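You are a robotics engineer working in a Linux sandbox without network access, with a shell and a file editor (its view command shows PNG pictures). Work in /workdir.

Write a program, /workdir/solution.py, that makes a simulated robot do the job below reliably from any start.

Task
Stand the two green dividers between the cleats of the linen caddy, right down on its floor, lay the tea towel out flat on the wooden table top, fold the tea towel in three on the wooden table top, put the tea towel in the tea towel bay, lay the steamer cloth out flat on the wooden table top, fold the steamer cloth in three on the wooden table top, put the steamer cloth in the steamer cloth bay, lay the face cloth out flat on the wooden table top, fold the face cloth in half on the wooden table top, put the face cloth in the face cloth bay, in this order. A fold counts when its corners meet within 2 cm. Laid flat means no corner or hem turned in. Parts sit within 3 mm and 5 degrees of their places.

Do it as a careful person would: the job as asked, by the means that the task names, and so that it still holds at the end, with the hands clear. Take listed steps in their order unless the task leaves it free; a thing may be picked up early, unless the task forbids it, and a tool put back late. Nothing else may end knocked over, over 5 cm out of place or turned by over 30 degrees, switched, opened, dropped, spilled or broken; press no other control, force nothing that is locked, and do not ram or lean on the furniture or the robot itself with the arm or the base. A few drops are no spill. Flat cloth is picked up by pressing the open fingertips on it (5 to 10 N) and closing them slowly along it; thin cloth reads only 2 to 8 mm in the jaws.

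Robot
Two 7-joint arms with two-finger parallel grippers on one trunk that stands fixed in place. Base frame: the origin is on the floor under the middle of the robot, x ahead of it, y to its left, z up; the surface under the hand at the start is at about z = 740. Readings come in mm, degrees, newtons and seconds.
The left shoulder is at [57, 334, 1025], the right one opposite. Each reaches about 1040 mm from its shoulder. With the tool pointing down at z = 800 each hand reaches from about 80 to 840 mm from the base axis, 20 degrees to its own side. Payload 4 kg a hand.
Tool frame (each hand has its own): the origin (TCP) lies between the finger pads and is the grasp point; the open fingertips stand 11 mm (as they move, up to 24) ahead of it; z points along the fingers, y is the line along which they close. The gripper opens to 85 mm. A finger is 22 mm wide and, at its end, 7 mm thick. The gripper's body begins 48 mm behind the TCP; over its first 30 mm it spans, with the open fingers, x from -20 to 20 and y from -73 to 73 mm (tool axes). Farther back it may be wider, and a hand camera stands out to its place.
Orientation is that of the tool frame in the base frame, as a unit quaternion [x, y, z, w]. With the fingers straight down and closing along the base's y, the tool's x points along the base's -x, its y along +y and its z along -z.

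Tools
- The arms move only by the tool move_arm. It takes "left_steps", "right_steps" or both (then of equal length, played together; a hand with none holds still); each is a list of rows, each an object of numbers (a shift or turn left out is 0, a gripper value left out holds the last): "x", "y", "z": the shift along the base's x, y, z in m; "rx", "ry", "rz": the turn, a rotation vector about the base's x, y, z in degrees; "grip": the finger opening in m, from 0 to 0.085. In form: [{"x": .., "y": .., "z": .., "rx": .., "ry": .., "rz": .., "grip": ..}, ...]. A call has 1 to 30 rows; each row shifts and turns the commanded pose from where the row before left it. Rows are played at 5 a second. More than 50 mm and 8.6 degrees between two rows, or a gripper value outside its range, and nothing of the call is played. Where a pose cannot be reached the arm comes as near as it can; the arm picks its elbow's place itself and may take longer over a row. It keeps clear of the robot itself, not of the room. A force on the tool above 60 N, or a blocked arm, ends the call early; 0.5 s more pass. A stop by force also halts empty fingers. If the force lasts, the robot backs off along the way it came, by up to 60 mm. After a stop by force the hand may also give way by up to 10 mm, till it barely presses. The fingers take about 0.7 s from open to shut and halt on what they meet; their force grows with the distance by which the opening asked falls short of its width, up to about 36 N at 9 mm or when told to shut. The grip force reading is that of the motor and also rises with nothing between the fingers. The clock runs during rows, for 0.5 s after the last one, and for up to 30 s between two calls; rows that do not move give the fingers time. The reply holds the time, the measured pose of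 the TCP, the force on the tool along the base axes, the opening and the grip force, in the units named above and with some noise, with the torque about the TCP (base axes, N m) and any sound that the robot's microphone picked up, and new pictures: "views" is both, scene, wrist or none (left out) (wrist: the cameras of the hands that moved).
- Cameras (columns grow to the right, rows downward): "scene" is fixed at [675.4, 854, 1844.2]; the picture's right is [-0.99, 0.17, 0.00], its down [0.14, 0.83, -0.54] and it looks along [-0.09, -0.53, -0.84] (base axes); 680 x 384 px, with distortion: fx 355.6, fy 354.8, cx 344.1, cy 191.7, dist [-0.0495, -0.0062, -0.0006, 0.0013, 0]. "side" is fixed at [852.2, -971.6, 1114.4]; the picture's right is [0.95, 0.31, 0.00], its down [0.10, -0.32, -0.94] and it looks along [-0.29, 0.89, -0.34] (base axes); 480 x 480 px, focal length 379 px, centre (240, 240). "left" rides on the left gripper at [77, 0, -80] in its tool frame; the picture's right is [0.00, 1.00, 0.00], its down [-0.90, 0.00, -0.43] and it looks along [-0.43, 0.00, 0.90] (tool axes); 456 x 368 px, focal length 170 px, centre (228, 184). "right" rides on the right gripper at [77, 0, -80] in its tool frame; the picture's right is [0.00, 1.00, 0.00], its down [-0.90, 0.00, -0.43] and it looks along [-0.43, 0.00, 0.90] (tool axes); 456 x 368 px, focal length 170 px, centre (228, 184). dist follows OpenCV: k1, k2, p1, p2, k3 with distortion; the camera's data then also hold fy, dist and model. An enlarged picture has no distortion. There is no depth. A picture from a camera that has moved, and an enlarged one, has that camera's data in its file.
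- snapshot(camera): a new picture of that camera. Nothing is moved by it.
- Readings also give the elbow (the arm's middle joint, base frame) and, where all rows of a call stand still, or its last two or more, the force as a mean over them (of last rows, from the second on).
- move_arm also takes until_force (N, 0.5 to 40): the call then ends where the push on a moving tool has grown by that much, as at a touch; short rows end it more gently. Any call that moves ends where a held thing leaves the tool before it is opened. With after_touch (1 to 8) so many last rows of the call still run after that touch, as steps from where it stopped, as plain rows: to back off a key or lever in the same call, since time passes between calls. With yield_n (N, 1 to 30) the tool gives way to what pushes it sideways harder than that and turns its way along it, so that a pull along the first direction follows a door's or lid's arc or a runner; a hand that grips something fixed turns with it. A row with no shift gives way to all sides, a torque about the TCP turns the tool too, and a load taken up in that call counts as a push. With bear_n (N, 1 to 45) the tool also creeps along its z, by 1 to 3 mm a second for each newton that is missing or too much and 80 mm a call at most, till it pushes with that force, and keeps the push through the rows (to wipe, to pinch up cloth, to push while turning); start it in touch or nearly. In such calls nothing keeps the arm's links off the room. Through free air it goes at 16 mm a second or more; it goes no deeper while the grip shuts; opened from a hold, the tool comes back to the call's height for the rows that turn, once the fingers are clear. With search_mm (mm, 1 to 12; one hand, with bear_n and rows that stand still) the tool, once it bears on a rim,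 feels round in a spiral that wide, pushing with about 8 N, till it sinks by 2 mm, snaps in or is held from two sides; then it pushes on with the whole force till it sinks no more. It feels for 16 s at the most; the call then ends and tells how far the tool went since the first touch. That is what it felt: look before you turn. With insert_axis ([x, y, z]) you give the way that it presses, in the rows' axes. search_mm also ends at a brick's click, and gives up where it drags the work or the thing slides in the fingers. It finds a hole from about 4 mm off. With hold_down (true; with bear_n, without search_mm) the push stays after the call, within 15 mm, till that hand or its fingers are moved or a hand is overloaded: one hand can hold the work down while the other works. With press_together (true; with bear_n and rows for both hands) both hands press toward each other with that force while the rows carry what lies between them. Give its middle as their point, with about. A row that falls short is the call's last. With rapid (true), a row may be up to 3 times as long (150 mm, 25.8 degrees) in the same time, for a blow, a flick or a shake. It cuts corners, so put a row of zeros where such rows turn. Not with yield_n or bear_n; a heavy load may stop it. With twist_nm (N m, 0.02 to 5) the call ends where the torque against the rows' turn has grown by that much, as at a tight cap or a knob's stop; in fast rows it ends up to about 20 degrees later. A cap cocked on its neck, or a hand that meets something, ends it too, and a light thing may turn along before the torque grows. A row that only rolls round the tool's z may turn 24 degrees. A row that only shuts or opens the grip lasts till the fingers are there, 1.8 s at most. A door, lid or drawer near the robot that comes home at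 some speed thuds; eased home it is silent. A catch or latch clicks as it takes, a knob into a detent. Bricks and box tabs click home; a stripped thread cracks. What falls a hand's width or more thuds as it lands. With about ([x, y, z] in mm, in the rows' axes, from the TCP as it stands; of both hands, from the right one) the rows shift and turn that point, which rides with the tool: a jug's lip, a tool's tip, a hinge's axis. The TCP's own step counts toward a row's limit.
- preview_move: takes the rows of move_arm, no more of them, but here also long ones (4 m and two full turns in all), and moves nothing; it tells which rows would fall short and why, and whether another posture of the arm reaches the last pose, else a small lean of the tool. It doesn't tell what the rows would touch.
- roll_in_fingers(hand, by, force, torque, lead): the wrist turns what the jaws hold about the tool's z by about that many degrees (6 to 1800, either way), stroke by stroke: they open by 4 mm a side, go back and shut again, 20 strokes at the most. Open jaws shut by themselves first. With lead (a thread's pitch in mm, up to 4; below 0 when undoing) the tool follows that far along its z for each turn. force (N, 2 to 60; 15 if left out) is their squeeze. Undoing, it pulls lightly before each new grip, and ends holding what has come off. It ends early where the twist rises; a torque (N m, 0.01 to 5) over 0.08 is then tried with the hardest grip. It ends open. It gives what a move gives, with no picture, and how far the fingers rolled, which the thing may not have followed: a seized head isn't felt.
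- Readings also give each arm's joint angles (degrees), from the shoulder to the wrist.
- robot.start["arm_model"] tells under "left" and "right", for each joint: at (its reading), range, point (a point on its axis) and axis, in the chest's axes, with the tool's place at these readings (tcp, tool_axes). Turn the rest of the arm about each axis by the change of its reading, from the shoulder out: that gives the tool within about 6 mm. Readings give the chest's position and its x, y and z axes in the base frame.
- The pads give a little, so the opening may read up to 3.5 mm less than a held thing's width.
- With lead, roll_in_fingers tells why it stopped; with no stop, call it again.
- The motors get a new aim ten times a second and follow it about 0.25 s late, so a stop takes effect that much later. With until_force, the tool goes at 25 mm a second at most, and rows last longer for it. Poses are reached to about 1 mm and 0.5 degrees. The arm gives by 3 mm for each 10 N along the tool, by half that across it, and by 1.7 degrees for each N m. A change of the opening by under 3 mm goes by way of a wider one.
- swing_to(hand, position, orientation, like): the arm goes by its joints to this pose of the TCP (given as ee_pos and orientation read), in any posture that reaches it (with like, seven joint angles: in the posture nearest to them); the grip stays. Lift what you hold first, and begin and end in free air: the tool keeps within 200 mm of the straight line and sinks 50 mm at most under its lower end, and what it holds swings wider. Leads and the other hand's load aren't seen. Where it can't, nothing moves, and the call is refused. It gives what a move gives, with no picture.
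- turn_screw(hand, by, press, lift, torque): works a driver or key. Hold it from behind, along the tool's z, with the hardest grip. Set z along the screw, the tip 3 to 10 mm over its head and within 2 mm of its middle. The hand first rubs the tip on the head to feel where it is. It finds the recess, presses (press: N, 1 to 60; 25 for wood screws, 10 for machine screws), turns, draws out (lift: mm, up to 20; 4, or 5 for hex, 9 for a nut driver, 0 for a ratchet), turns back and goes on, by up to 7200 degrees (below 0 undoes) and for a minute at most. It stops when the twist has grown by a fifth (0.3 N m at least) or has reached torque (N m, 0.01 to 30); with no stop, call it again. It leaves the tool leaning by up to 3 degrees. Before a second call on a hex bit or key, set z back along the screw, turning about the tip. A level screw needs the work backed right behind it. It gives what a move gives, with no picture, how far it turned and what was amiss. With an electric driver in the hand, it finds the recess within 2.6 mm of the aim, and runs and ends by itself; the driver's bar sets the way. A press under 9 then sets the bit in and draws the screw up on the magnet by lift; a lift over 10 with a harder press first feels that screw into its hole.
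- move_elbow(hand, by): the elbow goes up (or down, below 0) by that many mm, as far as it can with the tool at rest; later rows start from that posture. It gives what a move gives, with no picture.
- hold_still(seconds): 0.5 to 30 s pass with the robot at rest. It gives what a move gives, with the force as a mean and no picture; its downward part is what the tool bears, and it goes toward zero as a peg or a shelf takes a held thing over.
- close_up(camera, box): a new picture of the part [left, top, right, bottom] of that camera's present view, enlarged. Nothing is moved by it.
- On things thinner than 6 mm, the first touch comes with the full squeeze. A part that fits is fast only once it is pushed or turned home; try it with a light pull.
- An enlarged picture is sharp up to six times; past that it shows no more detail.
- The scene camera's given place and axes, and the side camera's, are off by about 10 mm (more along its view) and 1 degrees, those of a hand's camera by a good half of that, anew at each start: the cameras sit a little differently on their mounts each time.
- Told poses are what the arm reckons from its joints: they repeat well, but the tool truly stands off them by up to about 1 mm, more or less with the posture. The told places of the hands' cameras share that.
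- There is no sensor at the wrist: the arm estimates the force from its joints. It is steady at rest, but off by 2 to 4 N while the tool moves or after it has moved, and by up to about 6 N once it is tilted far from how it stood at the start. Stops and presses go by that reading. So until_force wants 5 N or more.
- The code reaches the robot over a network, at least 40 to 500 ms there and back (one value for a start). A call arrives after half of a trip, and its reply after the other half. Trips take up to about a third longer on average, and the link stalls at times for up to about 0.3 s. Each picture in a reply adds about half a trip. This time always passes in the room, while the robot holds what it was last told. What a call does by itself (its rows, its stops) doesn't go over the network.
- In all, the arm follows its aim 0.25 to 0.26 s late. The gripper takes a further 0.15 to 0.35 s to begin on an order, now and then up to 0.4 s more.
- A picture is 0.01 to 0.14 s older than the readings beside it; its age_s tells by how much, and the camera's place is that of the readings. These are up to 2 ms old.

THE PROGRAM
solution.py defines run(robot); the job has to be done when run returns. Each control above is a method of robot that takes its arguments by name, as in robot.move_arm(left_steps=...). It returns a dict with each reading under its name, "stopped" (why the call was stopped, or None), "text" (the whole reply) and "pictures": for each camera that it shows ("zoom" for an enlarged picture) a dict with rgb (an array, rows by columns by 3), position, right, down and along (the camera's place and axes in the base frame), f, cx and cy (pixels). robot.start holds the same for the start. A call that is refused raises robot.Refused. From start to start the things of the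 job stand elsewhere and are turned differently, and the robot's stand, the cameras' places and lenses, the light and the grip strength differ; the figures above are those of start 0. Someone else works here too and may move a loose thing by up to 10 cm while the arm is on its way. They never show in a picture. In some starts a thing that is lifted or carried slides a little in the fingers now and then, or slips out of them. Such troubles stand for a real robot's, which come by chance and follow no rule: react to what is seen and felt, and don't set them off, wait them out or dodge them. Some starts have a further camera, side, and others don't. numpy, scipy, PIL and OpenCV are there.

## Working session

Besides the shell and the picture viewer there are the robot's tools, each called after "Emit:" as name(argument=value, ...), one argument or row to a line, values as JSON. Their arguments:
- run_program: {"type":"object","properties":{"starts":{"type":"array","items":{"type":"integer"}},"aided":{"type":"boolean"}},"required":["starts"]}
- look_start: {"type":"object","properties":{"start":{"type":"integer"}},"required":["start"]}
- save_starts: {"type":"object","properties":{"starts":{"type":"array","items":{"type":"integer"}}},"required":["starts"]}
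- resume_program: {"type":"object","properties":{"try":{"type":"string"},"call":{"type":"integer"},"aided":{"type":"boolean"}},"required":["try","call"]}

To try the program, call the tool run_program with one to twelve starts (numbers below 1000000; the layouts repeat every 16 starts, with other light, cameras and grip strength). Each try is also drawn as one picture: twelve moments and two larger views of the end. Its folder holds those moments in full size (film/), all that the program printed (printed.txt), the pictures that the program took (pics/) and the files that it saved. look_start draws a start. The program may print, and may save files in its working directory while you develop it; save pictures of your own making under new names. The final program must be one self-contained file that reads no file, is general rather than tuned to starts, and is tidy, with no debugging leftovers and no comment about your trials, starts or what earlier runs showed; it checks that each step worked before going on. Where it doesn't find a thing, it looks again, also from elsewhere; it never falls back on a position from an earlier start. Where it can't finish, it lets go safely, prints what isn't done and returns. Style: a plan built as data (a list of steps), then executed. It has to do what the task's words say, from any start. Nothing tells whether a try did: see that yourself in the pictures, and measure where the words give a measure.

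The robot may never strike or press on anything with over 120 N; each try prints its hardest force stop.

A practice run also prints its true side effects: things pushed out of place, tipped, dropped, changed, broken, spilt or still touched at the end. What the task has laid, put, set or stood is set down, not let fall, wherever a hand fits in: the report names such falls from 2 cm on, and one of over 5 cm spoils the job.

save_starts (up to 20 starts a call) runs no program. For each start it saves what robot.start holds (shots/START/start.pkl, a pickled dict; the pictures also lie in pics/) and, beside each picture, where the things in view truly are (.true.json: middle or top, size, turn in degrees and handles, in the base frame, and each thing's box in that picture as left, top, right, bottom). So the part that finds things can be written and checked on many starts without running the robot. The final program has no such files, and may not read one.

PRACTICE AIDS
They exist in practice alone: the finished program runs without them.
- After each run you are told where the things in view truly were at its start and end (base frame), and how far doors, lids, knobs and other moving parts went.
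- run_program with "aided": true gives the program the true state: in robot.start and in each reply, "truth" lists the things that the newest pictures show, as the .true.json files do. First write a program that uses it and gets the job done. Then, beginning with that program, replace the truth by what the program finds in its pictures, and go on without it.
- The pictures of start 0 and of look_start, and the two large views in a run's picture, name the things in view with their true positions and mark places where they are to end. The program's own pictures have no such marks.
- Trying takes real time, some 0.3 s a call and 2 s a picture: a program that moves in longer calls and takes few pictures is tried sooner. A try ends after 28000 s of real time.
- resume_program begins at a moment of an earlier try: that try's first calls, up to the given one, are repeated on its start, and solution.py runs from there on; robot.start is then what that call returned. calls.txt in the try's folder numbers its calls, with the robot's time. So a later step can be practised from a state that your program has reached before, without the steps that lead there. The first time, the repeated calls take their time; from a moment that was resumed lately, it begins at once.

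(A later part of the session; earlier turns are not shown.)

```bash
cd /workdir && cat dev/p[0-9]_*.py > solution.py; python3 -m py_compile solution.py; wc -l solution.py; cat dev/p0_head.py dev/p1_arms.py dev/p3_bench.py dev/p8_plan.py
```

```text
1794 solution.py
"""Fit the dividers into the linen caddy, then flatten, fold and stow three cloths."""
import itertools
import math
from collections import Counter, namedtuple
from functools import cached_property

import cv2
import numpy as np
from scipy.ndimage import gaussian_filter1d, minimum_filter1d
from scipy.optimize import least_squares
from scipy.spatial.transform import Rotation

HANDS = ("left", "right")
UP = np.array([0.0, 0.0, 1.0])


class Trouble(Exception):
    """A step did not work out as planned."""


class Undone(Trouble):
    """A cloth is no longer flat or folded, so its steps start over."""


def unit(v):
    v = np.asarray(v, float)
    return v / max(np.linalg.norm(v), 1e-9)


def length(v):
    return float(np.linalg.norm(v))


def across(v):
    """The plane vector v turned a quarter to the left."""
    return np.array([-v[1], v[0]])


def at(xy, z):
    return np.array([xy[0], xy[1], z], float)


def heading(v):
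    return math.degrees(math.atan2(v[1], v[0]))


def bearing(degrees):
    return np.array([math.cos(math.radians(degrees)), math.sin(math.radians(degrees))])


def turned(v, degrees):
    cos, sin = bearing(degrees)
    return cos * v + sin * across(v)


def wrap(degrees, period=360.0):
    return (degrees + period / 2) % period - period / 2


# ---------------------------------------------------------------- arms

Pose = namedtuple("Pose", "pos rot grip", defaults=(None, None, None))

WRIST_TO_TCP = 309.5
UPPER_ARM, FOREARM, ARM_RADIUS = 421.0, 314.5, 60.0
TIP = 24.0
HAND_BALLS = np.array([(0, 20, -2, 20), (0, -20, -2, 20), (0, 34, -55, 32), (0, -34, -55, 32), (0, 0, -120, 50), (82, 0, -85, 30),
                       (60, 0, -185, 36), (-55, 0, -125, 30), (0, 0, -200, 50), (0, 0, -255, 50)], float)
BODY_RADII = np.r_[HAND_BALLS[:, 3], np.full(9, ARM_RADIUS)]


def tool(yaw=0.0, pitch=0.0, roll=0.0):
    """Fingers down, camera on the side that yaw points to; pitch swings the fingertips to that side, roll to the left."""
    return Rotation.from_euler("ZYX", [yaw, -pitch, 180.0 + roll], degrees=True)


def yaw_of(pose):
    return heading(pose.rot.apply([0, -1, 0])) - 90


def slant(rot):
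    """How far the fingers point off straight down, in radians."""
    return math.acos(min(-rot.apply(UP)[2], 1))


def tips_of(pose):
    return pose.pos + TIP * pose.rot.apply(UP)


def raised(pose, height, grip=None):
    return Pose(pose.pos + height * UP, pose.rot, grip)


def pivoted(pose, point, axis, degrees):
    """The pose turned about an axis through a point."""
    turn = Rotation.from_rotvec(degrees * np.asarray(axis), degrees=True)
    return Pose(point + turn.apply(pose.pos - point), turn * pose.rot, pose.grip)


def shifted(pose, shift):
    return pose._replace(pos=pose.pos + shift)


def between(start, end, share):
    turn = (end.rot * start.rot.inv()).as_rotvec()
    return Pose(start.pos + share * (end.pos - start.pos), Rotation.from_rotvec(share * turn) * start.rot)


def balls(pose):
    """Centres of the balls that enclose a hand."""
    return pose.pos + pose.rot.apply(HAND_BALLS[:, :3])


def room(one, other):
    """The least room between two arms, given as the centres of their balls at the same moments."""
    return float((np.linalg.norm(one[:, :, None] - other[:, None], axis=-1) - BODY_RADII[:, None] - BODY_RADII).min())


class Arms:
    """Moves both arms through absolute poses and knows what they can reach."""

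    def __init__(self, robot):
        self.robot = robot
        self.state = dict(robot.start)
        self.model = robot.start["arm_model"]
        self.chest = np.array(robot.start["chest position"], float)
        self.shoulder = {h: self.chest + self.model[h]["point"][1] for h in HANDS}
        self.aim = {h: self.measured(h) for h in HANDS}
        self.grip = {h: self.opening(h) for h in HANDS}

    def measured(self, hand):
        return Pose(np.array(self.state[hand + "_ee_pos"], float), Rotation.from_quat(self.state[hand + "_orientation"]))

    def opening(self, hand):
        return self.state[hand + "_opening"]

    def holds(self, hand):
        return self.grip[hand] == 0 and self.opening(hand) > 0.5

    def force(self, hand):
        return np.array(self.state[hand + "_force"], float)

    def azimuth(self, hand, place):
        return heading(place[:2] - self.shoulder[hand][:2])

    def limb(self, hand, pose):
        """The places of the elbow, held up, and of the wrist."""
        span = pose.pos - WRIST_TO_TCP * pose.rot.apply(UP) - self.shoulder[hand]
        along = (UPPER_ARM ** 2 - FOREARM ** 2 + span @ span) / (2 * length(span))
        upward = unit(UP - unit(span)[2] * unit(span))
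        elbow = along * unit(span) + math.sqrt(max(UPPER_ARM ** 2 - along ** 2, 0)) * upward
        return self.shoulder[hand] + elbow, self.shoulder[hand] + span

    def slack(self, hand, pose):
        """Room left before the pose is out of reach with the elbow up, in mm or degrees; below 0 if it is."""
        (camera_side, _, fingers), (elbow, wrist) = pose.rot.as_matrix().T, self.limb(hand, pose)
        reach = length(wrist - self.shoulder[hand])
        sideways = at(across(bearing(self.azimuth(hand, wrist))), 0)
        wrist_bend = math.degrees(math.acos(np.clip(unit(wrist - elbow) @ fingers, -1, 1)))
        twist = math.degrees(math.atan2(camera_side @ sideways, camera_side @ np.cross(fingers, sideways)))
        return min(715 - reach, reach - 265, 108 - wrist_bend, 155 - abs(twist))

    def body(self, hand, pose):
        """Centres of the balls that enclose a hand and its arm."""
        elbow, wrist = self.limb(hand, pose)
        return np.r_[balls(pose), np.linspace(wrist, elbow, 6), np.linspace(elbow, self.shoulder[hand], 7)[1:4]]

    def sweep(self, hand, poses):
        """The balls of an arm at three moments of each leg of a path."""
        return np.array([self.body(hand, between(*leg, share)) for leg in itertools.pairwise(poses) for share in (1 / 3, 2 / 3, 1)])

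    def gap(self, poses):
        """The room between the two arms with their hands in these poses."""
        return room(*(self.body(hand, pose)[None] for hand, pose in poses.items()))

    def path_gap(self, paths):
        """The least room between the arms while both hands run through their poses in step."""
        return room(*(self.sweep(hand, poses) for hand, poses in paths.items()))

    def forward(self, hand, joints):
        """Tool pose and Jacobian for joint angles in degrees."""
        model = self.model[hand]
        rot, shift, axes, points = np.eye(3), np.zeros(3), [], []
        for axis, point, turn in zip(np.array(model["axis"]), np.array(model["point"]), np.radians(joints - model["at"])):
            axes.append(rot @ axis)
            points.append(rot @ point + shift)
            step = Rotation.from_rotvec(unit(axis) * turn).as_matrix()
            rot, shift = rot @ step, shift + rot @ (point - step @ point)
        tcp = rot @ model["tcp"] + shift
        jacobian = np.vstack([np.cross(axes, tcp - points).T / 300, np.transpose(axes)])
        return Pose(tcp + self.chest, Rotation.from_matrix(rot @ np.transpose(model["tool_axes"]))), jacobian

    def posture(self, hand, pose):
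        """Joint angles that reach the pose with the elbow straight up."""
        joints = np.array([-heading(pose.pos - self.shoulder[hand]), 25, 0, 85, 0, 60, 0], float)
        if self.model[hand]["axis"][0][2] > 0:
            joints[0] *= -1
        free = [0, 1, 3, 4, 5, 6]
        for _ in range(60):
            now, jacobian = self.forward(hand, joints)
            error = np.r_[(pose.pos - now.pos) / 300, (pose.rot * now.rot.inv()).as_rotvec()]
            if length(error) < 1e-3:
                break
            j = jacobian[:, free]
            joints[free] += np.clip(np.degrees(j.T @ np.linalg.solve(j @ j.T + 0.003 * np.eye(6), error)), -15, 15)
        return wrap(joints)

    def swing(self, hand, pose):
        """Go to the pose by the joints, ending with the elbow up."""
        self.state.update(self.robot.swing_to(hand=hand, position=pose.pos.tolist(), orientation=pose.rot.as_quat().tolist(),
                                              like=self.posture(hand, pose).tolist()))
        self.aim[hand] = self.measured(hand)

    def rows(self, paths, speed, rapid):
        """Rows that take the hands through their waypoints in step; leaves aim at the ends."""
        shift_limit, turn_limit = (149.0, 25.0) if rapid else (49.5, 8.4)
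        rows = {h: [] for h in paths}
        for leg in itertools.zip_longest(*paths.values(), fillvalue=Pose()):
            changes = {}
            for hand, goal in zip(paths, leg):
                start = self.aim[hand]
                end = Pose(start.pos if goal.pos is None else goal.pos, start.rot if goal.rot is None else goal.rot)
                changes[hand] = (end.pos - start.pos, (end.rot * start.rot.inv()).as_rotvec(degrees=True), goal.grip)
                self.aim[hand] = end
            count = max(1, *(math.ceil(max(length(shift) / min(speed / 5, shift_limit), length(turn) / turn_limit) - 1e-6)
                             for shift, turn, _ in changes.values()))
            for hand, (shift, turn, grip) in changes.items():
                row = dict(zip(("x", "y", "z", "rx", "ry", "rz"), (np.r_[shift / 1000, turn] / count).tolist()))
                if grip is not None:
                    row["grip"], self.grip[hand] = grip / 1000, grip
                rows[hand] += [row] * count
        return rows

    def move(self, paths, speed=250.0, **options):
        """Follow a pose or a list of poses with each hand named; tells whether they all arrived."""
        paths = {h: [p] if isinstance(p, Pose) else list(p) for h, p in paths.items()}
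        rapid = speed > 250
        if rapid:
            options["rapid"] = True
        rows = self.rows(paths, speed, rapid)
        for first in range(0, max(map(len, rows.values())), 30):
            reply = self.robot.move_arm(**{h + "_steps": r[first:first + 30] for h, r in rows.items()}, **options)
            self.state.update(reply)
            if reply["stopped"] or "out of reach" in reply["text"]:
                break
        astray = any(length(self.measured(hand).pos - self.aim[hand].pos) > 20 for hand in paths) and "bear_n" not in options
        self.aim.update({hand: self.measured(hand) for hand in paths})
        return not (reply["stopped"] or "out of reach" in reply["text"] or astray)

    def go(self, paths, speed=250.0):
        """A move that has to arrive."""
        if not self.move(paths, speed):
            raise Trouble("the arm did not get there: %s" % (self.state["stopped"] or "out of reach"))

    def press(self, hands, force):
        """Let these hands creep along their fingers till they bear with about this force."""
        for _ in range(4):
            self.move({hand: [Pose()] * 5 for hand in hands}, bear_n=force)
            if min(self.force(hand)[2] for hand in hands) > 0.6 * force:
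                break

    def settle(self, hand, pose):
        """Close in on a pose as exactly as the arm allows."""
        for _ in range(3):
            self.go({hand: [pose, Pose()]}, 100)
            if length(self.aim[hand].pos - pose.pos) < 0.7:
                break


# ---------------------------------------------------------------- the table and the caddy

CADDY_SIZE, CADDY_FLOOR, CADDY_RIM, CLEAT_HEIGHT = (481.0, 316.0), 6.0, 45.0, 33.0
DIVIDER_TOP, DIVIDER_HEIGHT = np.array([298.0, 12.0]), 43.0
SLOTS = {"far": 68.5, "near": -61.5}
Marks = namedtuple("Marks", "colour height patches")
LABELS = Marks(GREY, CADDY_FLOOR, [(np.array([along, 0.0]), np.array([32.0, 150.0])) for along in (-149.3, 3.6, 153.1)])
SEATED_DIVIDERS = Marks(GREEN, CADDY_FLOOR + DIVIDER_HEIGHT, [(np.array([along, 0.0]), DIVIDER_TOP[::-1]) for along in SLOTS.values()])
ROOM = ((130.0, -620.0), (1100.0, 1020.0))
COUNTER_CORNER = (40.0, 265.0)
CAMERA = (77.0, 0.0, -80.0)
PATIENCE = 2300.0


def find_table(plans):
    """The near right and far left corners of the wooden top in plans of equal extent."""
    wood = np.sum([p.classes == WOOD for p in plans], 0) > 0.5 * np.sum([p.seen for p in plans], 0)
    top = next(blobs(morph(wood, cv2.MORPH_OPEN, 4)), None)
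    if top is None or top.sum() * plans[0].cell ** 2 < 1e5:
        raise Trouble("no wooden table top in view")
    rows, columns = (np.flatnonzero(top.sum(axis) * plans[0].cell > 70) for axis in (1, 0))
    return plans[0].xy((columns[0], rows[0])), plans[0].xy((columns[-1], rows[-1]))


def find_caddy(view, z, marks):
    """The caddy, placed by the white labels on its floor or by the dividers in it; None if they do not show."""
    plan = Plan(view, *ROOM, z + marks.height, 3.0)
    marked = np.float32(plan.classes == marks.colour)
    ground = np.float32(plan.classes == PINE if marks is LABELS else plan.seen & (plan.classes != marks.colour))
    best = (0.0, None)
    for angle in range(-18, 19, 2):
        inner, border = np.zeros((2, 151, 151), np.float32)
        for middle, size in marks.patches:
            patch = Box(turned(middle, angle), angle, size)
            for stencil, margin in ((inner, 0), (border, 15)):
                cv2.fillPoly(stencil, [np.int32(patch.corners(margin)[:, ::-1] / plan.cell + 75.5)], 1)
        border -= inner
        score = cv2.filter2D(marked, -1, inner / inner.sum()) * cv2.filter2D(ground, -1, border / border.sum())
        _, peak, _, cell = cv2.minMaxLoc(score)
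        if peak > best[0]:
            best = (peak, Box(plan.xy(cell), angle, CADDY_SIZE))
    if best[0] < (0.25 if marks is LABELS else 0.45):
        return None
    plan = Plan(view, best[1].centre - 240, best[1].centre + 240, z + marks.height, 0.8)
    if marks is LABELS:
        caddy, shares = plan.fit(plan.rgb[..., 2], best[1], marks.patches, (7, 4, 3))
        return caddy if shares.mean() > 0.55 else None
    caddy, _ = plan.fit(plan.classes == GREEN, best[1], marks.patches, (14, 12))
    ends = caddy.point([[(along, side * CADDY_SIZE[1] / 2) for along in SLOTS.values() for side in (-1, 1)]])
    return caddy if plan.sample(plan.seen, ends).min() > 0.5 else None


class Bench:
    """Knows the table and the caddy, and takes the hands and their cameras about over them."""

    def __init__(self, robot):
        self.robot = robot
        self.arms = Arms(robot)
        self.mount = {hand: np.zeros(6) for hand in HANDS}
        self.z = 740.0
        self.low, self.high = np.array(ROOM)
        self.caddy = None
        self.last_lay, self.history = {}, {}
        self.places, self.leading_edges, self.seated = {}, {}, set()
        self.misses, self.doubted = [], np.zeros(2)

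    def has_time(self):
        return self.arms.state["clock"] < PATIENCE

    def misses_near(self, xy, reach):
        return sum(length(miss - xy) < reach for miss in self.misses)

    def stances(self, hand, tips, yaw, grip=None, level=False, pitch=0.0):
        """The poses with the fingertips here, the nearest to this yaw and pitch first; level keeps both tips equally high."""
        axis = at(across(bearing(yaw if level else self.arms.azimuth(hand, tips))), 0)
        for lean in sorted(range(-32, 33 if tips[2] < self.z + 60 else 57, 4), key=abs):
            rot = Rotation.from_rotvec(-lean * axis, degrees=True) * tool(yaw, pitch)
            pose = Pose(tips + 11 * math.sin(slant(rot)) * UP - TIP * rot.apply(UP), rot, grip)
            if self.arms.slack(hand, pose) > 0 and self.clear(pose):
                yield pose

    def stance(self, hand, tips, yaw, grip=None, level=False, pitch=0.0):
        return next(self.stances(hand, tips, yaw, grip, level, pitch), None)

    def within_reach(self, hand, pose):
        """The pose itself, or one that leans enough to put the fingertips in the same place."""
        return pose if self.arms.slack(hand, pose) > -8 else self.stance(hand, tips_of(pose), yaw_of(pose), pose.grip) or pose

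    def clear(self, pose):
        """Whether the hand's body stays off the table and off the counter at the table's near left corner."""
        (x, y, z), radius = balls(pose)[2:].T, HAND_BALLS[2:, 3]
        at_counter = (x - radius < self.low[0] + COUNTER_CORNER[0]) & (y + radius > self.high[1] - COUNTER_CORNER[1])
        return not np.any(at_counter & (z - radius < self.z + 260) | (z - radius < self.z + 15))

    def on_table(self, xy, margin):
        """Whether a place is on the table and this far from the caddy."""
        return bool(np.all((self.low + 4 < xy) & (xy < self.high - 4))) and not self.caddy.holds(xy, margin)

    def approach(self, hand, goal, height):
        """Waypoints from where the hand is, not lower than this height on the way, to the goal."""
        start = self.arms.aim[hand]
        height = min(height, max(start.pos[2], goal.pos[2]) + length((goal.pos - start.pos)[:2]) / 2)
        first = self.within_reach(hand, raised(start, max(height - start.pos[2], 0)))
        last = self.within_reach(hand, raised(goal, max(height - goal.pos[2], 0), goal.grip))
        twists = [wrap(yaw_of(p) - self.arms.azimuth(hand, p.pos)) for p in (start, goal)]
        middle = between(first, last, 0.5)
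        if abs(twists[0] - twists[1]) > 140 or self.arms.slack(hand, middle) < 0:
            tips = tips_of(middle)
            middle = self.stance(hand, tips, self.arms.azimuth(hand, tips) + np.mean(twists)) or middle
        return [start, first, middle._replace(grip=goal.grip), last, goal]

    def travel(self, goals, height=120.0):
        """Take hands through free air to these poses, together or in turn so that they keep apart."""
        routes = {hand: self.approach(hand, goal, self.z + height) for hand, goal in goals.items()}
        resting = all(length(self.arms.aim[h].pos - self.rest(h).pos) < 10 for h in HANDS)
        orders = ([list(goals)], [[h] for h in goals], [[h] for h in reversed(goals)])
        for least, order in itertools.product([min(0.0, self.arms.gap(self.arms.aim) - 1)] + resting * [-12.0], orders):
            now, gaps = dict(self.arms.aim), []
            for group in order:
                gaps.append(self.arms.path_gap({h: routes[h] if h in group else [now[h]] * 5 for h in HANDS}))
                now.update({h: goals[h] for h in group})
            if min(gaps) > least:
                for group in order:
                    self.arms.go({hand: routes[hand][1:] for hand in group})
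                return
        if resting:
            raise Trouble("the hands would meet")
        self.arms.go({hand: self.approach(hand, self.rest(hand), self.z + height)[1:] for hand in HANDS})
        self.travel(goals, height)

    def rest(self, hand):
        """A pose in which the hand is out of the other's way."""
        side = self.caddy.centre[1] + (-20 if hand == "right" else 680)
        return Pose(np.array([self.caddy.centre[0] - 40, side, self.z + 230]), tool(0, 10))

    def camera_over(self, hand, xy, height, yaw=0.0, pitch=5.0):
        """A pose with the hand's camera this high over a place, or as near to it as the arm reaches."""
        outward = bearing(self.arms.azimuth(hand, xy))
        for nudge, lean in itertools.product((0, -40, 40, -80, 80, -140, 140, -220, -320, -450), (0, 7, -7, 14, 21, 28)):
            rot = Rotation.from_rotvec(-lean * at(across(outward), 0), degrees=True) * tool(yaw, pitch)
            pose = Pose(at(xy + nudge * outward, self.z + height) - rot.apply(CAMERA), rot, 85.0)
            if self.arms.slack(hand, pose) > 0 and self.clear(pose):
                return pose
        raise Trouble("no place to look from")

    def view(self, hand, around=None):
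        """A new picture of the hand's camera, enlarged to these points if any are given."""
        if around is None:
            return View(self.robot.snapshot(camera=hand)["pictures"][hand], self.mount[hand], self.arms.opening(hand))
        pose = self.arms.measured(hand)
        slopes = (around - pose.pos - pose.rot.apply(CAMERA)) @ pose.rot.apply([(0, 1, 0), (-0.9, 0, -0.43), (-0.43, 0, 0.9)]).T
        pixels = slopes[:, :2] / slopes[:, 2:] * 170 + (228, 184)
        half = min(max(np.ptp(pixels, axis=0) / (456, 368)) / 2 + 0.02, 0.5) * np.array([456, 368])
        middle = np.clip((pixels.min(0) + pixels.max(0)) / 2, half, (456, 368) - half)
        box = [round(v) for v in (*(middle - half), *(middle + half))]
        return View(self.robot.close_up(camera=hand, box=box)["pictures"]["zoom"], self.mount[hand])

    def survey(self):
        """Find the table and the caddy, and true each hand camera on pictures from several sides."""
        starts = {"left": (520, 400), "right": (520, -250)}
        for hand in HANDS:
            self.arms.swing(hand, Pose(at(starts[hand], self.z + 390), tool(0, 18)))
        views = {hand: [self.view(hand)] for hand in HANDS}
        self.low, self.high = find_table([Plan(views[h][0], *ROOM, self.z, 4.0) for h in HANDS])
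        self.caddy = find_caddy(views["right"][0], self.z, LABELS)
        if self.caddy is None:
            self.search_caddy(LABELS)
        centres = {"left": self.caddy.centre + (20, 640), "right": self.caddy.centre}
        for offset, height, yaw, pitch in (((20, 60), 330, 75, 15), ((-90, 0), 300, 0, 25), ((70, -60), 310, -75, 15)):
            self.travel({hand: self.camera_over(hand, centres[hand] + offset, height, yaw, pitch) for hand in HANDS})
            for hand in HANDS:
                views[hand].append(self.view(hand))
        self.feel_table(Plan(views["left"][2], self.low, self.high, self.z, 4.0))
        floor = self.caddy.corners(20)
        areas = {"left": ((self.low[0], floor[:, 1].max()), self.high, self.z, (WOOD,)),
                 "right": (floor.min(0), floor.max(0), self.z + CADDY_FLOOR, (PINE, GREY))}
        for hand in HANDS:
            self.mount[hand] = camera_mount([v.picture for v in views[hand]], *areas[hand])
        self.low, self.high = find_table([Plan(View(v.picture, self.mount[h]), *ROOM, self.z, 4.0) for h in HANDS for v in views[h]])

    def feel_table(self, plan):
        """Touch a bare spot of the table to learn its height."""
        room = cv2.distanceTransform(np.pad(np.uint8(plan.classes == WOOD), 1), cv2.DIST_L2, 3)[1:-1, 1:-1] * plan.cell
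        spots = plan.places(room > min(70, 0.8 * room.max()))
        spot = spots[np.argmin(np.linalg.norm(spots - self.arms.aim["left"].pos[:2], axis=1))]
        above = self.stance("left", at(spot, self.z + 22), yaw_of(self.arms.aim["left"]), 0.0)
        self.travel({"left": above})
        if self.arms.move({"left": raised(above, -50)}, 25, until_force=7):
            raise Trouble("the table is not where it seemed")
        self.z = tips_of(self.arms.measured("left"))[2]
        self.arms.go({"left": raised(above, 150)})

    def search_caddy(self, marks):
        """Look for the caddy with the right hand, from more than one place if need be; gives the view that shows it."""
        first = self.caddy.centre if self.caddy else np.array([560.0, -200.0])
        for offset, height, yaw in (((0, 35), 340, 90), ((0, 0), 450, 0), ((0, 120), 480, 0), ((0, -120), 480, 0)):
            self.travel({"right": self.camera_over("right", first + offset, height, yaw, 8)})
            view = self.view("right")
            caddy = find_caddy(view, self.z, marks)
            if caddy:
                self.caddy = caddy
                return view
        raise Trouble("the caddy is not to be found")

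    def free_hands(self):
        """Set down whatever is still held, and lift the hands."""
        for hand in HANDS:
            now = self.arms.aim[hand]
            if self.arms.holds(hand):
                self.arms.move({hand: raised(now, self.z - tips_of(now)[2])}, 25, until_force=8)
                self.arms.move({hand: Pose(grip=30.0)})
            now = self.arms.aim[hand]
            if tips_of(now)[2] < self.z + 60:
                self.arms.move({hand: self.within_reach(hand, raised(now, 70))}, 120)


# ---------------------------------------------------------------- the plan

Step = namedtuple("Step", "words action subject tries")

PLAN = [
    Step("find the table and the caddy", Bench.survey, (), 3),
    Step("stand a divider between the far cleats", seat_divider, ("far",), 8),
    Step("stand a divider between the near cleats", seat_divider, ("near",), 8),
    Step("lay the tea towel out flat", lay_flat, (TEA_TOWEL,), 60),
    Step("fold the tea towel in three", fold, (TEA_TOWEL,), 10),
    Step("put the tea towel in its bay", stow, (TEA_TOWEL,), 10),
    Step("lay the steamer cloth out flat", lay_flat, (STEAMER_CLOTH,), 60),
    Step("fold the steamer cloth in three", fold, (STEAMER_CLOTH,), 10),
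    Step("put the steamer cloth in its bay", stow, (STEAMER_CLOTH,), 10),
    Step("lay the face cloth out flat", lay_flat, (FACE_CLOTH,), 60),
    Step("fold the face cloth in half", fold, (FACE_CLOTH,), 10),
    Step("put the face cloth in its bay", stow, (FACE_CLOTH,), 10),
]


def run(robot):
    bench, failures, index = Bench(robot), Counter(), 0
    while index < len(PLAN) and failures[index] < PLAN[index].tries and bench.has_time():
        step = PLAN[index]
        try:
            step.action(bench, *step.subject)
            index += 1
        except (Trouble, robot.Refused) as trouble:
            print("%s: %s" % (step.words, trouble))
            failures[index] += 1
            bench.free_hands()
            if isinstance(trouble, Undone):
                index = [other.subject for other in PLAN].index(step.subject)
    bench.free_hands()
    for step in PLAN[index:]:
        print("not done:", step.words)
```

```bash
cd /workdir && cat dev/p2_view.py dev/p4_dividers.py
```

```text
# ---------------------------------------------------------------- pictures

HAND_OUTLINE = [(0.0, 0.66), (0.42, 0.66), (0.28, 0.42), (0.26, 0.12), (0.56, 0.12), (0.92, 0.42), (1.6, 0.62), (1.6, 1.3), (0.0, 1.3)]

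WOOD, PINE, GREEN, BLUE, PINK, GREY = range(6)
COLOURS = np.array([(0.29, -0.24, 0.0), (0.13, -0.42, 0.10), (-0.33, -0.30, -0.08),
                    (-0.28, 0.25, 0.0), (0.38, 0.09, 0.08), (0.01, -0.01, 0.14)], np.float32)


def disc(radius):
    return cv2.getStructuringElement(cv2.MORPH_ELLIPSE, (2 * round(radius) + 1,) * 2)


def morph(mask, operation, radius):
    return cv2.morphologyEx(mask.astype(np.uint8), operation, disc(radius)) > 0


def blobs(mask):
    """The connected parts of a mask, largest first."""
    _, labels, stats, _ = cv2.connectedComponentsWithStats(mask.astype(np.uint8))
    return (labels == 1 + k for k in np.argsort(-stats[1:, cv2.CC_STAT_AREA]))


def nearest(values, centres):
    return np.argmin([((values - centre) ** 2).sum(-1) for centre in centres], 0)


class Box(namedtuple("Box", "centre angle size")):
    """A rectangle on the table; its first size runs along the heading angle."""

    def point(self, local):
        along = bearing(self.angle)
        return self.centre + np.asarray(local, float) @ [along, across(along)]

    def local(self, xy):
        along = bearing(self.angle)
        return (xy - self.centre) @ np.transpose([along, across(along)])

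    def holds(self, xy, margin=0.0):
        return np.all(np.abs(self.local(xy)) < np.array(self.size) / 2 + margin, axis=-1)

    def corners(self, margin=0.0):
        return self.point(np.array([(-1, -1), (1, -1), (1, 1), (-1, 1)]) * (np.array(self.size) / 2 + margin))


class View:
    """One picture with the geometry of its hand camera; mount is the correction of the camera's told place."""

    def __init__(self, picture, mount, opening=85.0):
        self.picture, self.opening = picture, opening
        told = Rotation.from_matrix(np.transpose([picture[k] for k in ("right", "down", "along")]))
        self.axes = (told * Rotation.from_rotvec(mount[3:], degrees=True)).as_matrix()
        self.eye = picture["position"] + told.apply(mount[:3])
        self.focal = picture["f"]
        self.centre = np.array([picture["cx"], picture["cy"]]) - 0.5

    def pixels(self, points):
        local = (np.asarray(points, float) - self.eye) @ self.axes
        return local[..., :2] / np.maximum(local[..., 2:], 1.0) * self.focal + self.centre

    def on_level(self, pixels, z):
        slopes = (np.asarray(pixels, float) - self.centre) / self.focal
        rays = np.concatenate([slopes, np.ones_like(slopes[..., :1])], -1) @ self.axes.T
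        return (self.eye + rays * (z - self.eye[2]) / rays[..., 2:])[..., :2]

    def clear_part(self):
        """The pixels that the hand's own fingers do not cover."""
        clear = np.ones(self.picture["rgb"].shape[:2], np.uint8)
        outline = np.array(HAND_OUTLINE if self.opening > 80 else [(0.0, 0.08), (0.56, 0.08), *HAND_OUTLINE[5:]])
        for side in (1, -1):
            cv2.fillPoly(clear, [np.int32(outline * (side, 1) * self.focal + self.centre)], 0)
        return cv2.erode(clear, disc(1), borderValue=0)


class Plan:
    """A view redrawn as a map of one level: rows run along x, columns along y."""

    def __init__(self, view, low, high, z, cell=1.0):
        self.view, self.low, self.z, self.cell = view, np.array(low, float), z, cell
        xs, ys = (np.arange(a, b, cell) for a, b in zip(low, high))
        grid = np.stack(np.broadcast_arrays(xs[:, None], ys[None, :], z), -1)
        where = view.pixels(grid).astype(np.float32)
        self.rgb = cv2.remap(view.picture["rgb"], where, None, cv2.INTER_CUBIC)
        self.seen = cv2.remap(view.clear_part(), where, None, cv2.INTER_NEAREST) > 0

    def xy(self, cells):
        """Base-frame places of (column, row) cells."""
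        return self.low + np.asarray(cells, float)[..., ::-1] * self.cell

    def cells(self, xy):
        return ((np.asarray(xy, float) - self.low) / self.cell)[..., ::-1]

    def places(self, mask):
        return self.xy(np.argwhere(mask)[:, ::-1])

    def inside(self, polygon):
        return cv2.fillPoly(np.zeros(self.seen.shape, np.uint8), [np.int32(np.round(self.cells(polygon)))], 1) > 0

    def sample(self, image, xy):
        return cv2.remap(image.astype(np.float32), self.cells(xy).astype(np.float32), None, cv2.INTER_LINEAR)

    @cached_property
    def classes(self):
        """The nearest of COLOURS for each cell, -1 where unseen; the colours adapt to the light of this picture."""
        logs = np.log(cv2.GaussianBlur(self.rgb.astype(np.float32), (0, 0), 0.8) + 4)
        colour = np.stack([logs[..., 0] - logs[..., 1], logs[..., 2] - logs[..., 1], 0.25 * (logs.mean(-1) - 4.6)], -1)
        sample, centres = colour[self.seen][::17], COLOURS.copy()
        for _ in range(3):
            labels = nearest(sample, centres)
            for k in range(len(centres)):
                if (labels == k).sum() * self.cell ** 2 > 300:
                    centres[k] = COLOURS[k] + np.clip(np.median(sample[labels == k], 0) - COLOURS[k], -0.09, 0.09)
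        return np.where(self.seen, nearest(colour, centres), -1)

    def fit(self, image, box, patches, reaches):
        """Shift and turn a box until its patches (middle, size) frame bright parts of the image; also tells the share of each side that fits."""
        points, normals = [], []
        for (middle, size), axis, side in itertools.product(patches, (0, 1), (-1, 1)):
            normal = side * np.eye(2)[axis]
            for share in np.linspace(-0.35, 0.35, 9):
                points.append(middle + (normal / 2 + share * np.eye(2)[1 - axis]) * size)
                normals.append(normal)
        points, normals = np.array(points), np.array(normals)
        terms = np.c_[normals, np.radians(points[:, 0] * normals[:, 1] - points[:, 1] * normals[:, 0]), np.abs(normals)]
        for reach in reaches:
            steps = np.arange(-reach, reach + 0.1, 0.5)
            profiles = self.sample(cv2.GaussianBlur(image.astype(np.float32), (0, 0), 1.0), box.point(points[:, None] + steps[:, None] * normals[:, None]))
            fall = -np.gradient(profiles, axis=1)
            weights = np.maximum(fall - 0.6 * fall.max(1, keepdims=True), 0) + 1e-9
            offsets = weights @ steps / weights.sum(1)
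            result = least_squares(lambda change: terms @ change - offsets, np.zeros(5), loss="soft_l1", f_scale=0.5)
            box = box._replace(centre=box.point(result.x[:2]), angle=box.angle + result.x[2])
        fits = (np.abs(result.fun) < 1.2) & (fall.max(1) > 0.25 * np.median(fall.max(1))) & (np.abs(result.x[3:]).max() < 4.5)
        return box, fits.reshape(len(patches), 4, -1).mean((0, 2))

    def grain(self):
        grey = np.log(self.rgb.astype(np.float32).sum(-1) + 30)
        return cv2.GaussianBlur(grey, (0, 0), 1.0) - cv2.GaussianBlur(grey, (0, 0), 5.0)


def grain_matches(one, other, surface, search):
    """Places in two plans of equal extent at which the same patch of wood grain shows."""
    half = 20
    grains = [p.grain() for p in (one, other)]
    bare = [cv2.erode(np.uint8(morph(np.isin(p.classes, surface), cv2.MORPH_CLOSE, 2)), np.ones((2 * half + 15,) * 2), borderValue=0) for p in (one, other)]
    room = half + search
    pairs = []
    for r, c in itertools.product(*(range(room, n - room, half) for n in one.seen.shape)):
        if bare[0][r, c] and bare[1][r, c]:
            fit = cv2.matchTemplate(grains[1][r - room:r + room, c - room:c + room], grains[0][r - half:r + half, c - half:c + half], cv2.TM_CCOEFF_NORMED)
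            _, best, _, (u, v) = cv2.minMaxLoc(fit)
            if best > 0.5 and 0 < u < 2 * search and 0 < v < 2 * search:
                peak = [(a - b) / (2 * (a + b - 2 * best) - 1e-9) for a, b in (fit[v, [u - 1, u + 1]], fit[[v - 1, v + 1], u])]
                pairs.append([(c, r), (c + u - search + peak[0], r + v - search + peak[1])])
    return one.xy(np.reshape(pairs, (-1, 2, 2)) - 0.5)


def camera_mount(pictures, low, high, z, surface):
    """The correction of a hand camera's place that makes the table look the same in all these pictures."""
    mount = np.zeros(6)
    for search in (22, 4):
        plans = [Plan(View(p, mount), low, high, z, 1.3) for p in pictures]
        links = []
        for pair in itertools.combinations(range(len(plans)), 2):
            places = grain_matches(plans[pair[0]], plans[pair[1]], surface, search)
            links.append([(k, plans[k].view.pixels(np.insert(places[:, side], 2, z, 1))) for side, k in enumerate(pair)])

        def misfit(trial):
            views = [View(p, trial) for p in pictures]
            gaps = [views[i].on_level(a, z) - views[j].on_level(b, z) for (i, a), (j, b) in links]
            return np.r_[np.concatenate(gaps).ravel(), trial / (6, 6, 6, 0.7, 0.7, 0.7)]

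        for scale in (5.0, 1.0):
            mount = least_squares(misfit, mount, loss="cauchy", f_scale=scale, x_scale=(6, 6, 6, 1, 1, 1)).x
    if (np.abs(misfit(mount)) < 1).sum() < 120:
        raise Trouble("too little of the table shows to true the hand camera on it")
    return mount


# ---------------------------------------------------------------- dividers

def loose_dividers(bench, view):
    """The green bars not yet seated, each as wide as it looks at the height of a standing divider's top; those in the caddy first."""
    plan = Plan(view, (bench.low[0] - 60, bench.caddy.centre[1] - 240), bench.high, bench.z + DIVIDER_HEIGHT, 2.0)
    green = morph(plan.classes == GREEN, cv2.MORPH_OPEN, 1)
    for slot in bench.seated:
        foot = Box(bench.caddy.point((SLOTS[slot], 0)), bench.caddy.angle + 90, DIVIDER_TOP).corners(6)
        corners = [at(xy, bench.z + CADDY_FLOOR + height) for xy in foot for height in (0, DIVIDER_HEIGHT)]
        green &= ~plan.inside(cv2.convexHull(np.float32(view.on_level(view.pixels(corners), plan.z)))[:, 0])
    mask = green | morph(green, cv2.MORPH_DILATE, 5) & (plan.classes == GREY) & ~plan.inside(bench.caddy.corners(2))
    points, depths = plan.places(mask), cv2.distanceTransform(np.uint8(mask), cv2.DIST_L2, 5)[mask] * plan.cell
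    bars, weights = [], depths.copy()
    for _ in range(4):
        lines = []
        for angle in range(180):
            counts = np.histogram(points @ across(bearing(angle)), np.arange(-1501, 1502, 2), weights=weights)[0]
            counts = np.convolve(counts, [1, 2, 3, 3, 3, 2, 1], "same")
            lines.append((counts.max(), angle, 2 * counts.argmax() - 1500))
        strength, angle, offset = max(lines)
        line = Box(offset * across(bearing(angle)), angle, DIVIDER_TOP)
        along, aside = line.local(points).T
        filled = np.histogram(along[np.abs(aside) < 5], np.arange(-1502, 1503, 4))[0] > 2
        unclear = plan.sample(np.isin(plan.classes, (GREY, -1)), line.point([[(run, 0) for run in range(-1500, 1501, 4)]]))[0] > 0.5
        stencil = np.r_[[-2] * 3, 0, [1] * 73, 0, [-2] * 3]
        shown, likely = (np.convolve(cells, stencil, "same") for cells in (filled, np.maximum(filled, 0.5 * unclear)))
        if shown.max() > 25 and strength > 1200:
            likely[shown < shown.max() - 8] = 0
            middle = line.point((4 * np.median(np.flatnonzero(likely == likely.max())) - 1500, 0))
            bars.append(Box(middle, angle, (DIVIDER_TOP[0], 2 * np.percentile(depths[np.abs(aside) < 5], 75))))
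        weights[np.abs(aside) < 25] = 0
    return sorted(bars, key=lambda bar: not is_in_caddy(bench, bar))


def is_in_caddy(bench, bar):
    return bool(bench.caddy.holds(bar.point([(-110, 0), (0, 0), (110, 0)]), -4).any())


def misalignment(bar, other):
    return abs(bar.local(other.centre)[1]) + 2 * abs(wrap(bar.angle - other.angle, 180))


def upper_face(bench, bar, size, height):
    """A face of this size at this height, measured exactly from right over the bar; None if the bar shows no such face."""
    z, frame = bench.z + height, bar.corners(25)
    plan = Plan(bench.view("right", np.insert(frame, 2, z, 1)), frame.min(0), frame.max(0), z, 0.6)
    greenness = np.log((plan.rgb[..., 1] + 4.0) / (plan.rgb[..., 0] + 4.0))
    face, shares = plan.fit(greenness, bar._replace(size=size), [(np.zeros(2), size)], (14, 5, 3))
    return face if shares.min() > 0.5 else None


def spot_divider(bench):
    """Bring the right camera straight over a loose divider that stands and give its top; a fallen one is righted first."""
    lookouts = [Box(bench.caddy.point(p), 0.0, DIVIDER_TOP) for p in ((-30, 235), (-30, 380), (-30, 60), (120, 330))]
    bars, fallen = loose_dividers(bench, bench.view("right")), []
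    for attempt in range(14):
        if not bars and not lookouts:
            break
        aim = bars[0] if bars else lookouts.pop(0)
        aim = aim._replace(angle=15 + wrap(aim.angle - 15, 180))
        bench.travel({"right": bench.camera_over("right", aim.point((50, 0)), 305 + 35 * (attempt // 5) if bars else 420, aim.angle, 12)})
        bars = sorted(loose_dividers(bench, bench.view("right")), key=lambda bar: misalignment(aim, bar))
        if not bars or misalignment(aim, bars[0]) > 12 or length(aim.centre - bars[0].centre) > 30:
            continue
        bar = bars.pop(0)
        bar = bar._replace(angle=aim.angle + wrap(bar.angle - aim.angle, 180))
        if is_in_caddy(bench, bar):
            bars = [lift_out(bench, bar)]
        elif bar.size[1] < 22:
            if top := upper_face(bench, bar, DIVIDER_TOP, DIVIDER_HEIGHT):
                return top
            bars.append(bar)
        elif not bars or any(misalignment(bar, other) < 20 for other in fallen):
            if not stand_up(bench, bar):
                draw_clear(bench, bar)
            bars = [bar]
        else:
            fallen.append(bar)
            bars.append(bar)
    raise Trouble("no loose divider is to be found standing")


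def divider_grasp(bench, hand, tips, angle):
    """The hand's pose on a divider, and the one rolled just enough to be in reach; the divider follows that roll."""
    for roll, pitch in sorted(itertools.product(range(-12, 13, 4), range(-32, 33, 4)), key=lambda lean: 8 * abs(lean[0]) + abs(lean[1])):
        rot = tool(angle, pitch)
        level = Pose(tips + 11 * abs(math.sin(math.radians(pitch))) * UP - TIP * rot.apply(UP), rot)
        grasp = pivoted(level, tips, at(bearing(angle), 0), roll)
        if bench.arms.slack(hand, grasp) > 0 and bench.clear(grasp):
            return level, grasp
    raise Trouble("the divider is out of reach")


def shut_on(arms, hand, grasp, *widths):
    """Go down over a divider and grip it; tells whether it reads one of these widths, and lets go if not."""
    opening, above = arms.grip[hand], arms.aim[hand]
    if arms.move({hand: grasp}, 25, until_force=7):
        arms.settle(hand, grasp)
        arms.move({hand: [Pose(grip=0.0), Pose()]})
    if any(abs(arms.opening(hand) - width) < 4 for width in widths):
        return True
    arms.go({hand: [Pose(grip=opening), above]})
    return False


def draw_clear(bench, bar):
    """Press on a divider that leaves no room for the fingers, and draw it away from the caddy's walls."""
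    way, inside = across(bearing(bar.angle)), bench.caddy.holds(bar.centre, -10)
    way *= math.copysign(1, way @ (bar.centre - bench.caddy.centre)) * (-1 if inside else 1)
    touch, _ = divider_grasp(bench, "right", at(bar.centre + way * (bar.size[1] / 2 - 9), bench.z + 4), bar.angle)
    bench.travel({"right": raised(touch, 70, 0.0)})
    if not bench.arms.move({"right": touch}, 25, until_force=7):
        bench.arms.move({"right": shifted(bench.arms.aim["right"], at(45 * way, 0))}, 30, bear_n=6)
    bench.arms.go({"right": raised(bench.arms.aim["right"], 70)})


def set_aside(bench, rot, angle):
    """Set a held divider down on a bare stretch of table and give its place; it points along this angle with the hand turned so."""
    arms, rot = bench.arms, Rotation.from_euler("z", bench.caddy.angle - angle, degrees=True) * rot
    bench.travel({"left": bench.camera_over("left", bench.caddy.point((0, 440)), 450)})
    plan = Plan(bench.view("left"), bench.low, bench.high, bench.z, 3.0)
    bench.travel({"left": bench.rest("left")})
    options = []
    for aside, along in itertools.product(range(220, 440, 20), (-40, -100, 20)):
        spot = Box(bench.caddy.point((along, aside)), bench.caddy.angle, DIVIDER_TOP)
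        pose = Pose(at(spot.centre, bench.z) - TIP * rot.apply(UP), rot)
        bare = (plan.inside(spot.corners(40)) & (plan.classes == WOOD)).sum() * plan.cell ** 2 / np.prod(DIVIDER_TOP + 80)
        options.append((min(100 * bare, 99) + min(arms.slack("right", raised(pose, 100)), 0), spot, pose))
    _, spot, pose = max(options, key=lambda option: option[0])
    arms.go({"right": [raised(pose, 100), raised(pose, 45)]}, 200)
    arms.move({"right": raised(pose, -3)}, 25, until_force=9)
    arms.go({"right": [Pose(grip=arms.opening("right") + 18), raised(arms.aim["right"], 70)]})
    return spot


def lift_out(bench, bar):
    """Feel for a divider that has fallen into the caddy and take it back to the table; gives where it is then."""
    arms = bench.arms
    floor, _ = divider_grasp(bench, "right", at(bar.centre, bench.z + CADDY_FLOOR), bar.angle)
    bench.travel({"right": raised(floor, 95, 0.0)})
    arms.move({"right": floor}, 25, until_force=6)
    height = arms.aim["right"].pos[2] - floor.pos[2]
    arms.go({"right": [raised(floor, height + 25), Pose(grip=min(bar.size[1] + 20, 64.0))]})
    if not shut_on(arms, "right", raised(floor, max(height - 14, 1)), DIVIDER_TOP[1], DIVIDER_HEIGHT):
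        draw_clear(bench, bar)
        return bar
    arms.go({"right": raised(floor, height + 85)}, 100)
    return set_aside(bench, floor.rot, bar.angle)


def stand_up(bench, bar):
    """Hand a divider that lies flat from the right hand to the left, each leaning halfway, and stand it where it lay."""
    arms, thickness = bench.arms, DIVIDER_TOP[1]
    face = upper_face(bench, bar, np.array([DIVIDER_TOP[0], DIVIDER_HEIGHT]), thickness)
    if not (face and all(bench.on_table(face.point((40, side * 38)), 3) for side in (-1, 1))):
        return False
    lying, _ = divider_grasp(bench, "right", at(face.point((40, 0)), bench.z + 1), face.angle)
    standing, _ = divider_grasp(bench, "left", at(face.point((-65, 0)), bench.z + 24), face.angle)
    bench.travel({"right": raised(lying, 25, 57.0)})
    if not shut_on(arms, "right", lying, DIVIDER_HEIGHT):
        return False

    def aloft(pose, height, roll):
        middle = at(face.centre, bench.z + height / 2)
        pose = pivoted(pivoted(pose, middle, UP, -face.angle), middle, (1, 0, 0), roll)
        return shifted(pose, at((500, face.centre[1] + 40), bench.z + 110) - middle)

    giving, taking = aloft(lying, thickness, 45), aloft(standing, DIVIDER_HEIGHT, -45)
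    backed = {hand: shifted(pose, -45 * pose.rot.apply(UP)) for hand, pose in (("right", giving), ("left", taking))}
    arms.go({"right": [raised(lying, 70), giving]}, 150)
    arms.go({"left": bench.approach("left", backed["left"]._replace(grip=30.0), bench.z + 200)[1:]})
    if not shut_on(arms, "left", taking, thickness):
        arms.go({"left": bench.rest("left")})
        arms.go({"right": [raised(lying, 70), raised(lying, 15)]}, 150)
        raise Trouble("the left hand missed the divider")
    arms.go({"right": [Pose(grip=62.0), Pose(), backed["right"], bench.rest("right")]}, 150)
    arms.go({"left": [raised(standing, 70), raised(standing, 15)]}, 150)
    arms.move({"left": raised(standing, -4)}, 25, until_force=8)
    arms.go({"left": [Pose(grip=30.0), raised(standing, 70)]})
    bench.travel({"left": bench.rest("left")})
    return True


def pick_divider(bench):
    """Grip a loose divider by its middle; gives its top as it stood and the hand's two poses on it."""
    top = spot_divider(bench)
    level, grasp = divider_grasp(bench, "right", at(top.centre, bench.z + 24), top.angle)
    if bench.caddy.holds(top.centre, 36):
        grasp = shifted(grasp, at(2.5 * across(bearing(bench.caddy.angle)), 0))
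    bench.travel({"right": raised(grasp, 32, 23.0)})
    bench.arms.settle("right", raised(grasp, 28))
    if green_share(bench.view("right"), [at(top.point((along, 0)), bench.z + DIVIDER_HEIGHT) for along in range(-90, 31, 5)]) < 0.6:
        raise Trouble("the divider has been moved")
    if not shut_on(bench.arms, "right", grasp, DIVIDER_TOP[1]):
        raise Trouble("the fingers missed the divider")
    return top, level, grasp


def green_share(view, points):
    """How many of these points in space look green, as a share."""
    red, green, _ = cv2.remap(view.picture["rgb"], np.float32(view.pixels([points])), None, cv2.INTER_LINEAR)[0].T + 4.0
    return float(np.mean(green > 1.15 * red))


def way_into_slot(bench, seat, floor):
    """Poses that feel the held divider in, leaning so that an edge leads: one end to the wall, then its side to the cleats."""
    lengthwise, sideways = (at(bearing(bench.caddy.angle + turn), 0) for turn in (90, 0))
    options = []
    for side, lean in itertools.product((-1, 1), (20, 14)):
        leaning = pivoted(seat, floor + side * DIVIDER_TOP[1] / 2 * sideways, lengthwise, side * lean)
        slanted = pivoted(leaning, floor + DIVIDER_TOP[0] / 2 * lengthwise, sideways, -2.2)
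        steps = [(slanted, -3, -3, 12), (slanted, -3, -3, 0), (slanted, 2, -3, 0), (leaning, 1.6, -3, 2), (leaning, 1.2, -3, -2.5),
                 (leaning, 1.2, 2, -2.5), (seat, 1.2, 1.6, -2.5), (seat, 1.2, 1.6, -8)]
        steps = [shifted(pose, along * lengthwise + side * aside * sideways + (CLEAT_HEIGHT + height) * UP) for pose, along, aside, height in steps]
        options.append((min(bench.arms.slack("right", steps[0]), 10) + lean / 10, steps))
    return max(options, key=lambda option: option[0])[1]


def is_seated(bench, slot):
    """Whether a divider shows in this slot from wall to wall and, pressed on its top, proves to stand on the floor."""
    view, z = bench.search_caddy(LABELS), bench.z + CADDY_FLOOR + DIVIDER_HEIGHT
    for end in (-1, 1):
        if green_share(view, [at(bench.caddy.point((SLOTS[slot] + aside, end * along)), z) for along in range(70, 145, 6) for aside in (-2, 2)]) < 0.4:
            return False
    touch = bench.stance("right", at(bench.caddy.point((SLOTS[slot], 0)), z), bench.caddy.angle, 0.0, level=True)
    bench.travel({"right": raised(touch, 24, 0.0)})
    bench.arms.move({"right": raised(touch, -8)}, 25, until_force=10)
    height = bench.arms.measured("right").pos[2] - touch.pos[2]
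    bench.arms.go({"right": raised(touch, 70)})
    if abs(height) < 2.5:
        bench.seated.add(slot)
    return slot in bench.seated


def seat_divider(bench, slot):
    """Stand a loose divider between a pair of cleats, down on the caddy's floor."""
    arms = bench.arms
    if is_seated(bench, slot):
        return
    top, level, grasp = pick_divider(bench)
    turn = Rotation.from_euler("z", bench.caddy.angle + math.copysign(90, top.angle + 30) - top.angle, degrees=True)
    floor = at(bench.caddy.point((SLOTS[slot], 0)), bench.z + CADDY_FLOOR)
    seat = Pose(floor + turn.apply(level.pos - at(top.centre, bench.z)), turn * level.rot)
    entry, *way = way_into_slot(bench, seat, floor)
    if arms.move({"right": [raised(grasp, 62), raised(entry, 6), entry]}, 200):
        arms.settle("right", entry)
        if arms.move({"right": way[:5]}, 20, until_force=14) and arms.move({"right": way[5:]}, 20, until_force=14):
            arms.move({"right": raised(way[-1], 5 - CLEAT_HEIGHT)}, 20, until_force=14)
    seated = arms.measured("right").pos[2] < seat.pos[2] + 8 and arms.opening("right") > 8
    if not seated and arms.opening("right") > 8:
        upright = raised(way[-1], arms.aim["right"].pos[2] - way[-1].pos[2] + 1)
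        arms.move({"right": [upright, raised(seat, 66)]}, 40)
        set_aside(bench, level.rot, top.angle)
    else:
        arms.go({"right": [Pose(grip=30.0), raised(arms.aim["right"], 70)]})
    if not (seated and is_seated(bench, slot)):
        raise Trouble("the divider did not go down between the cleats")
```

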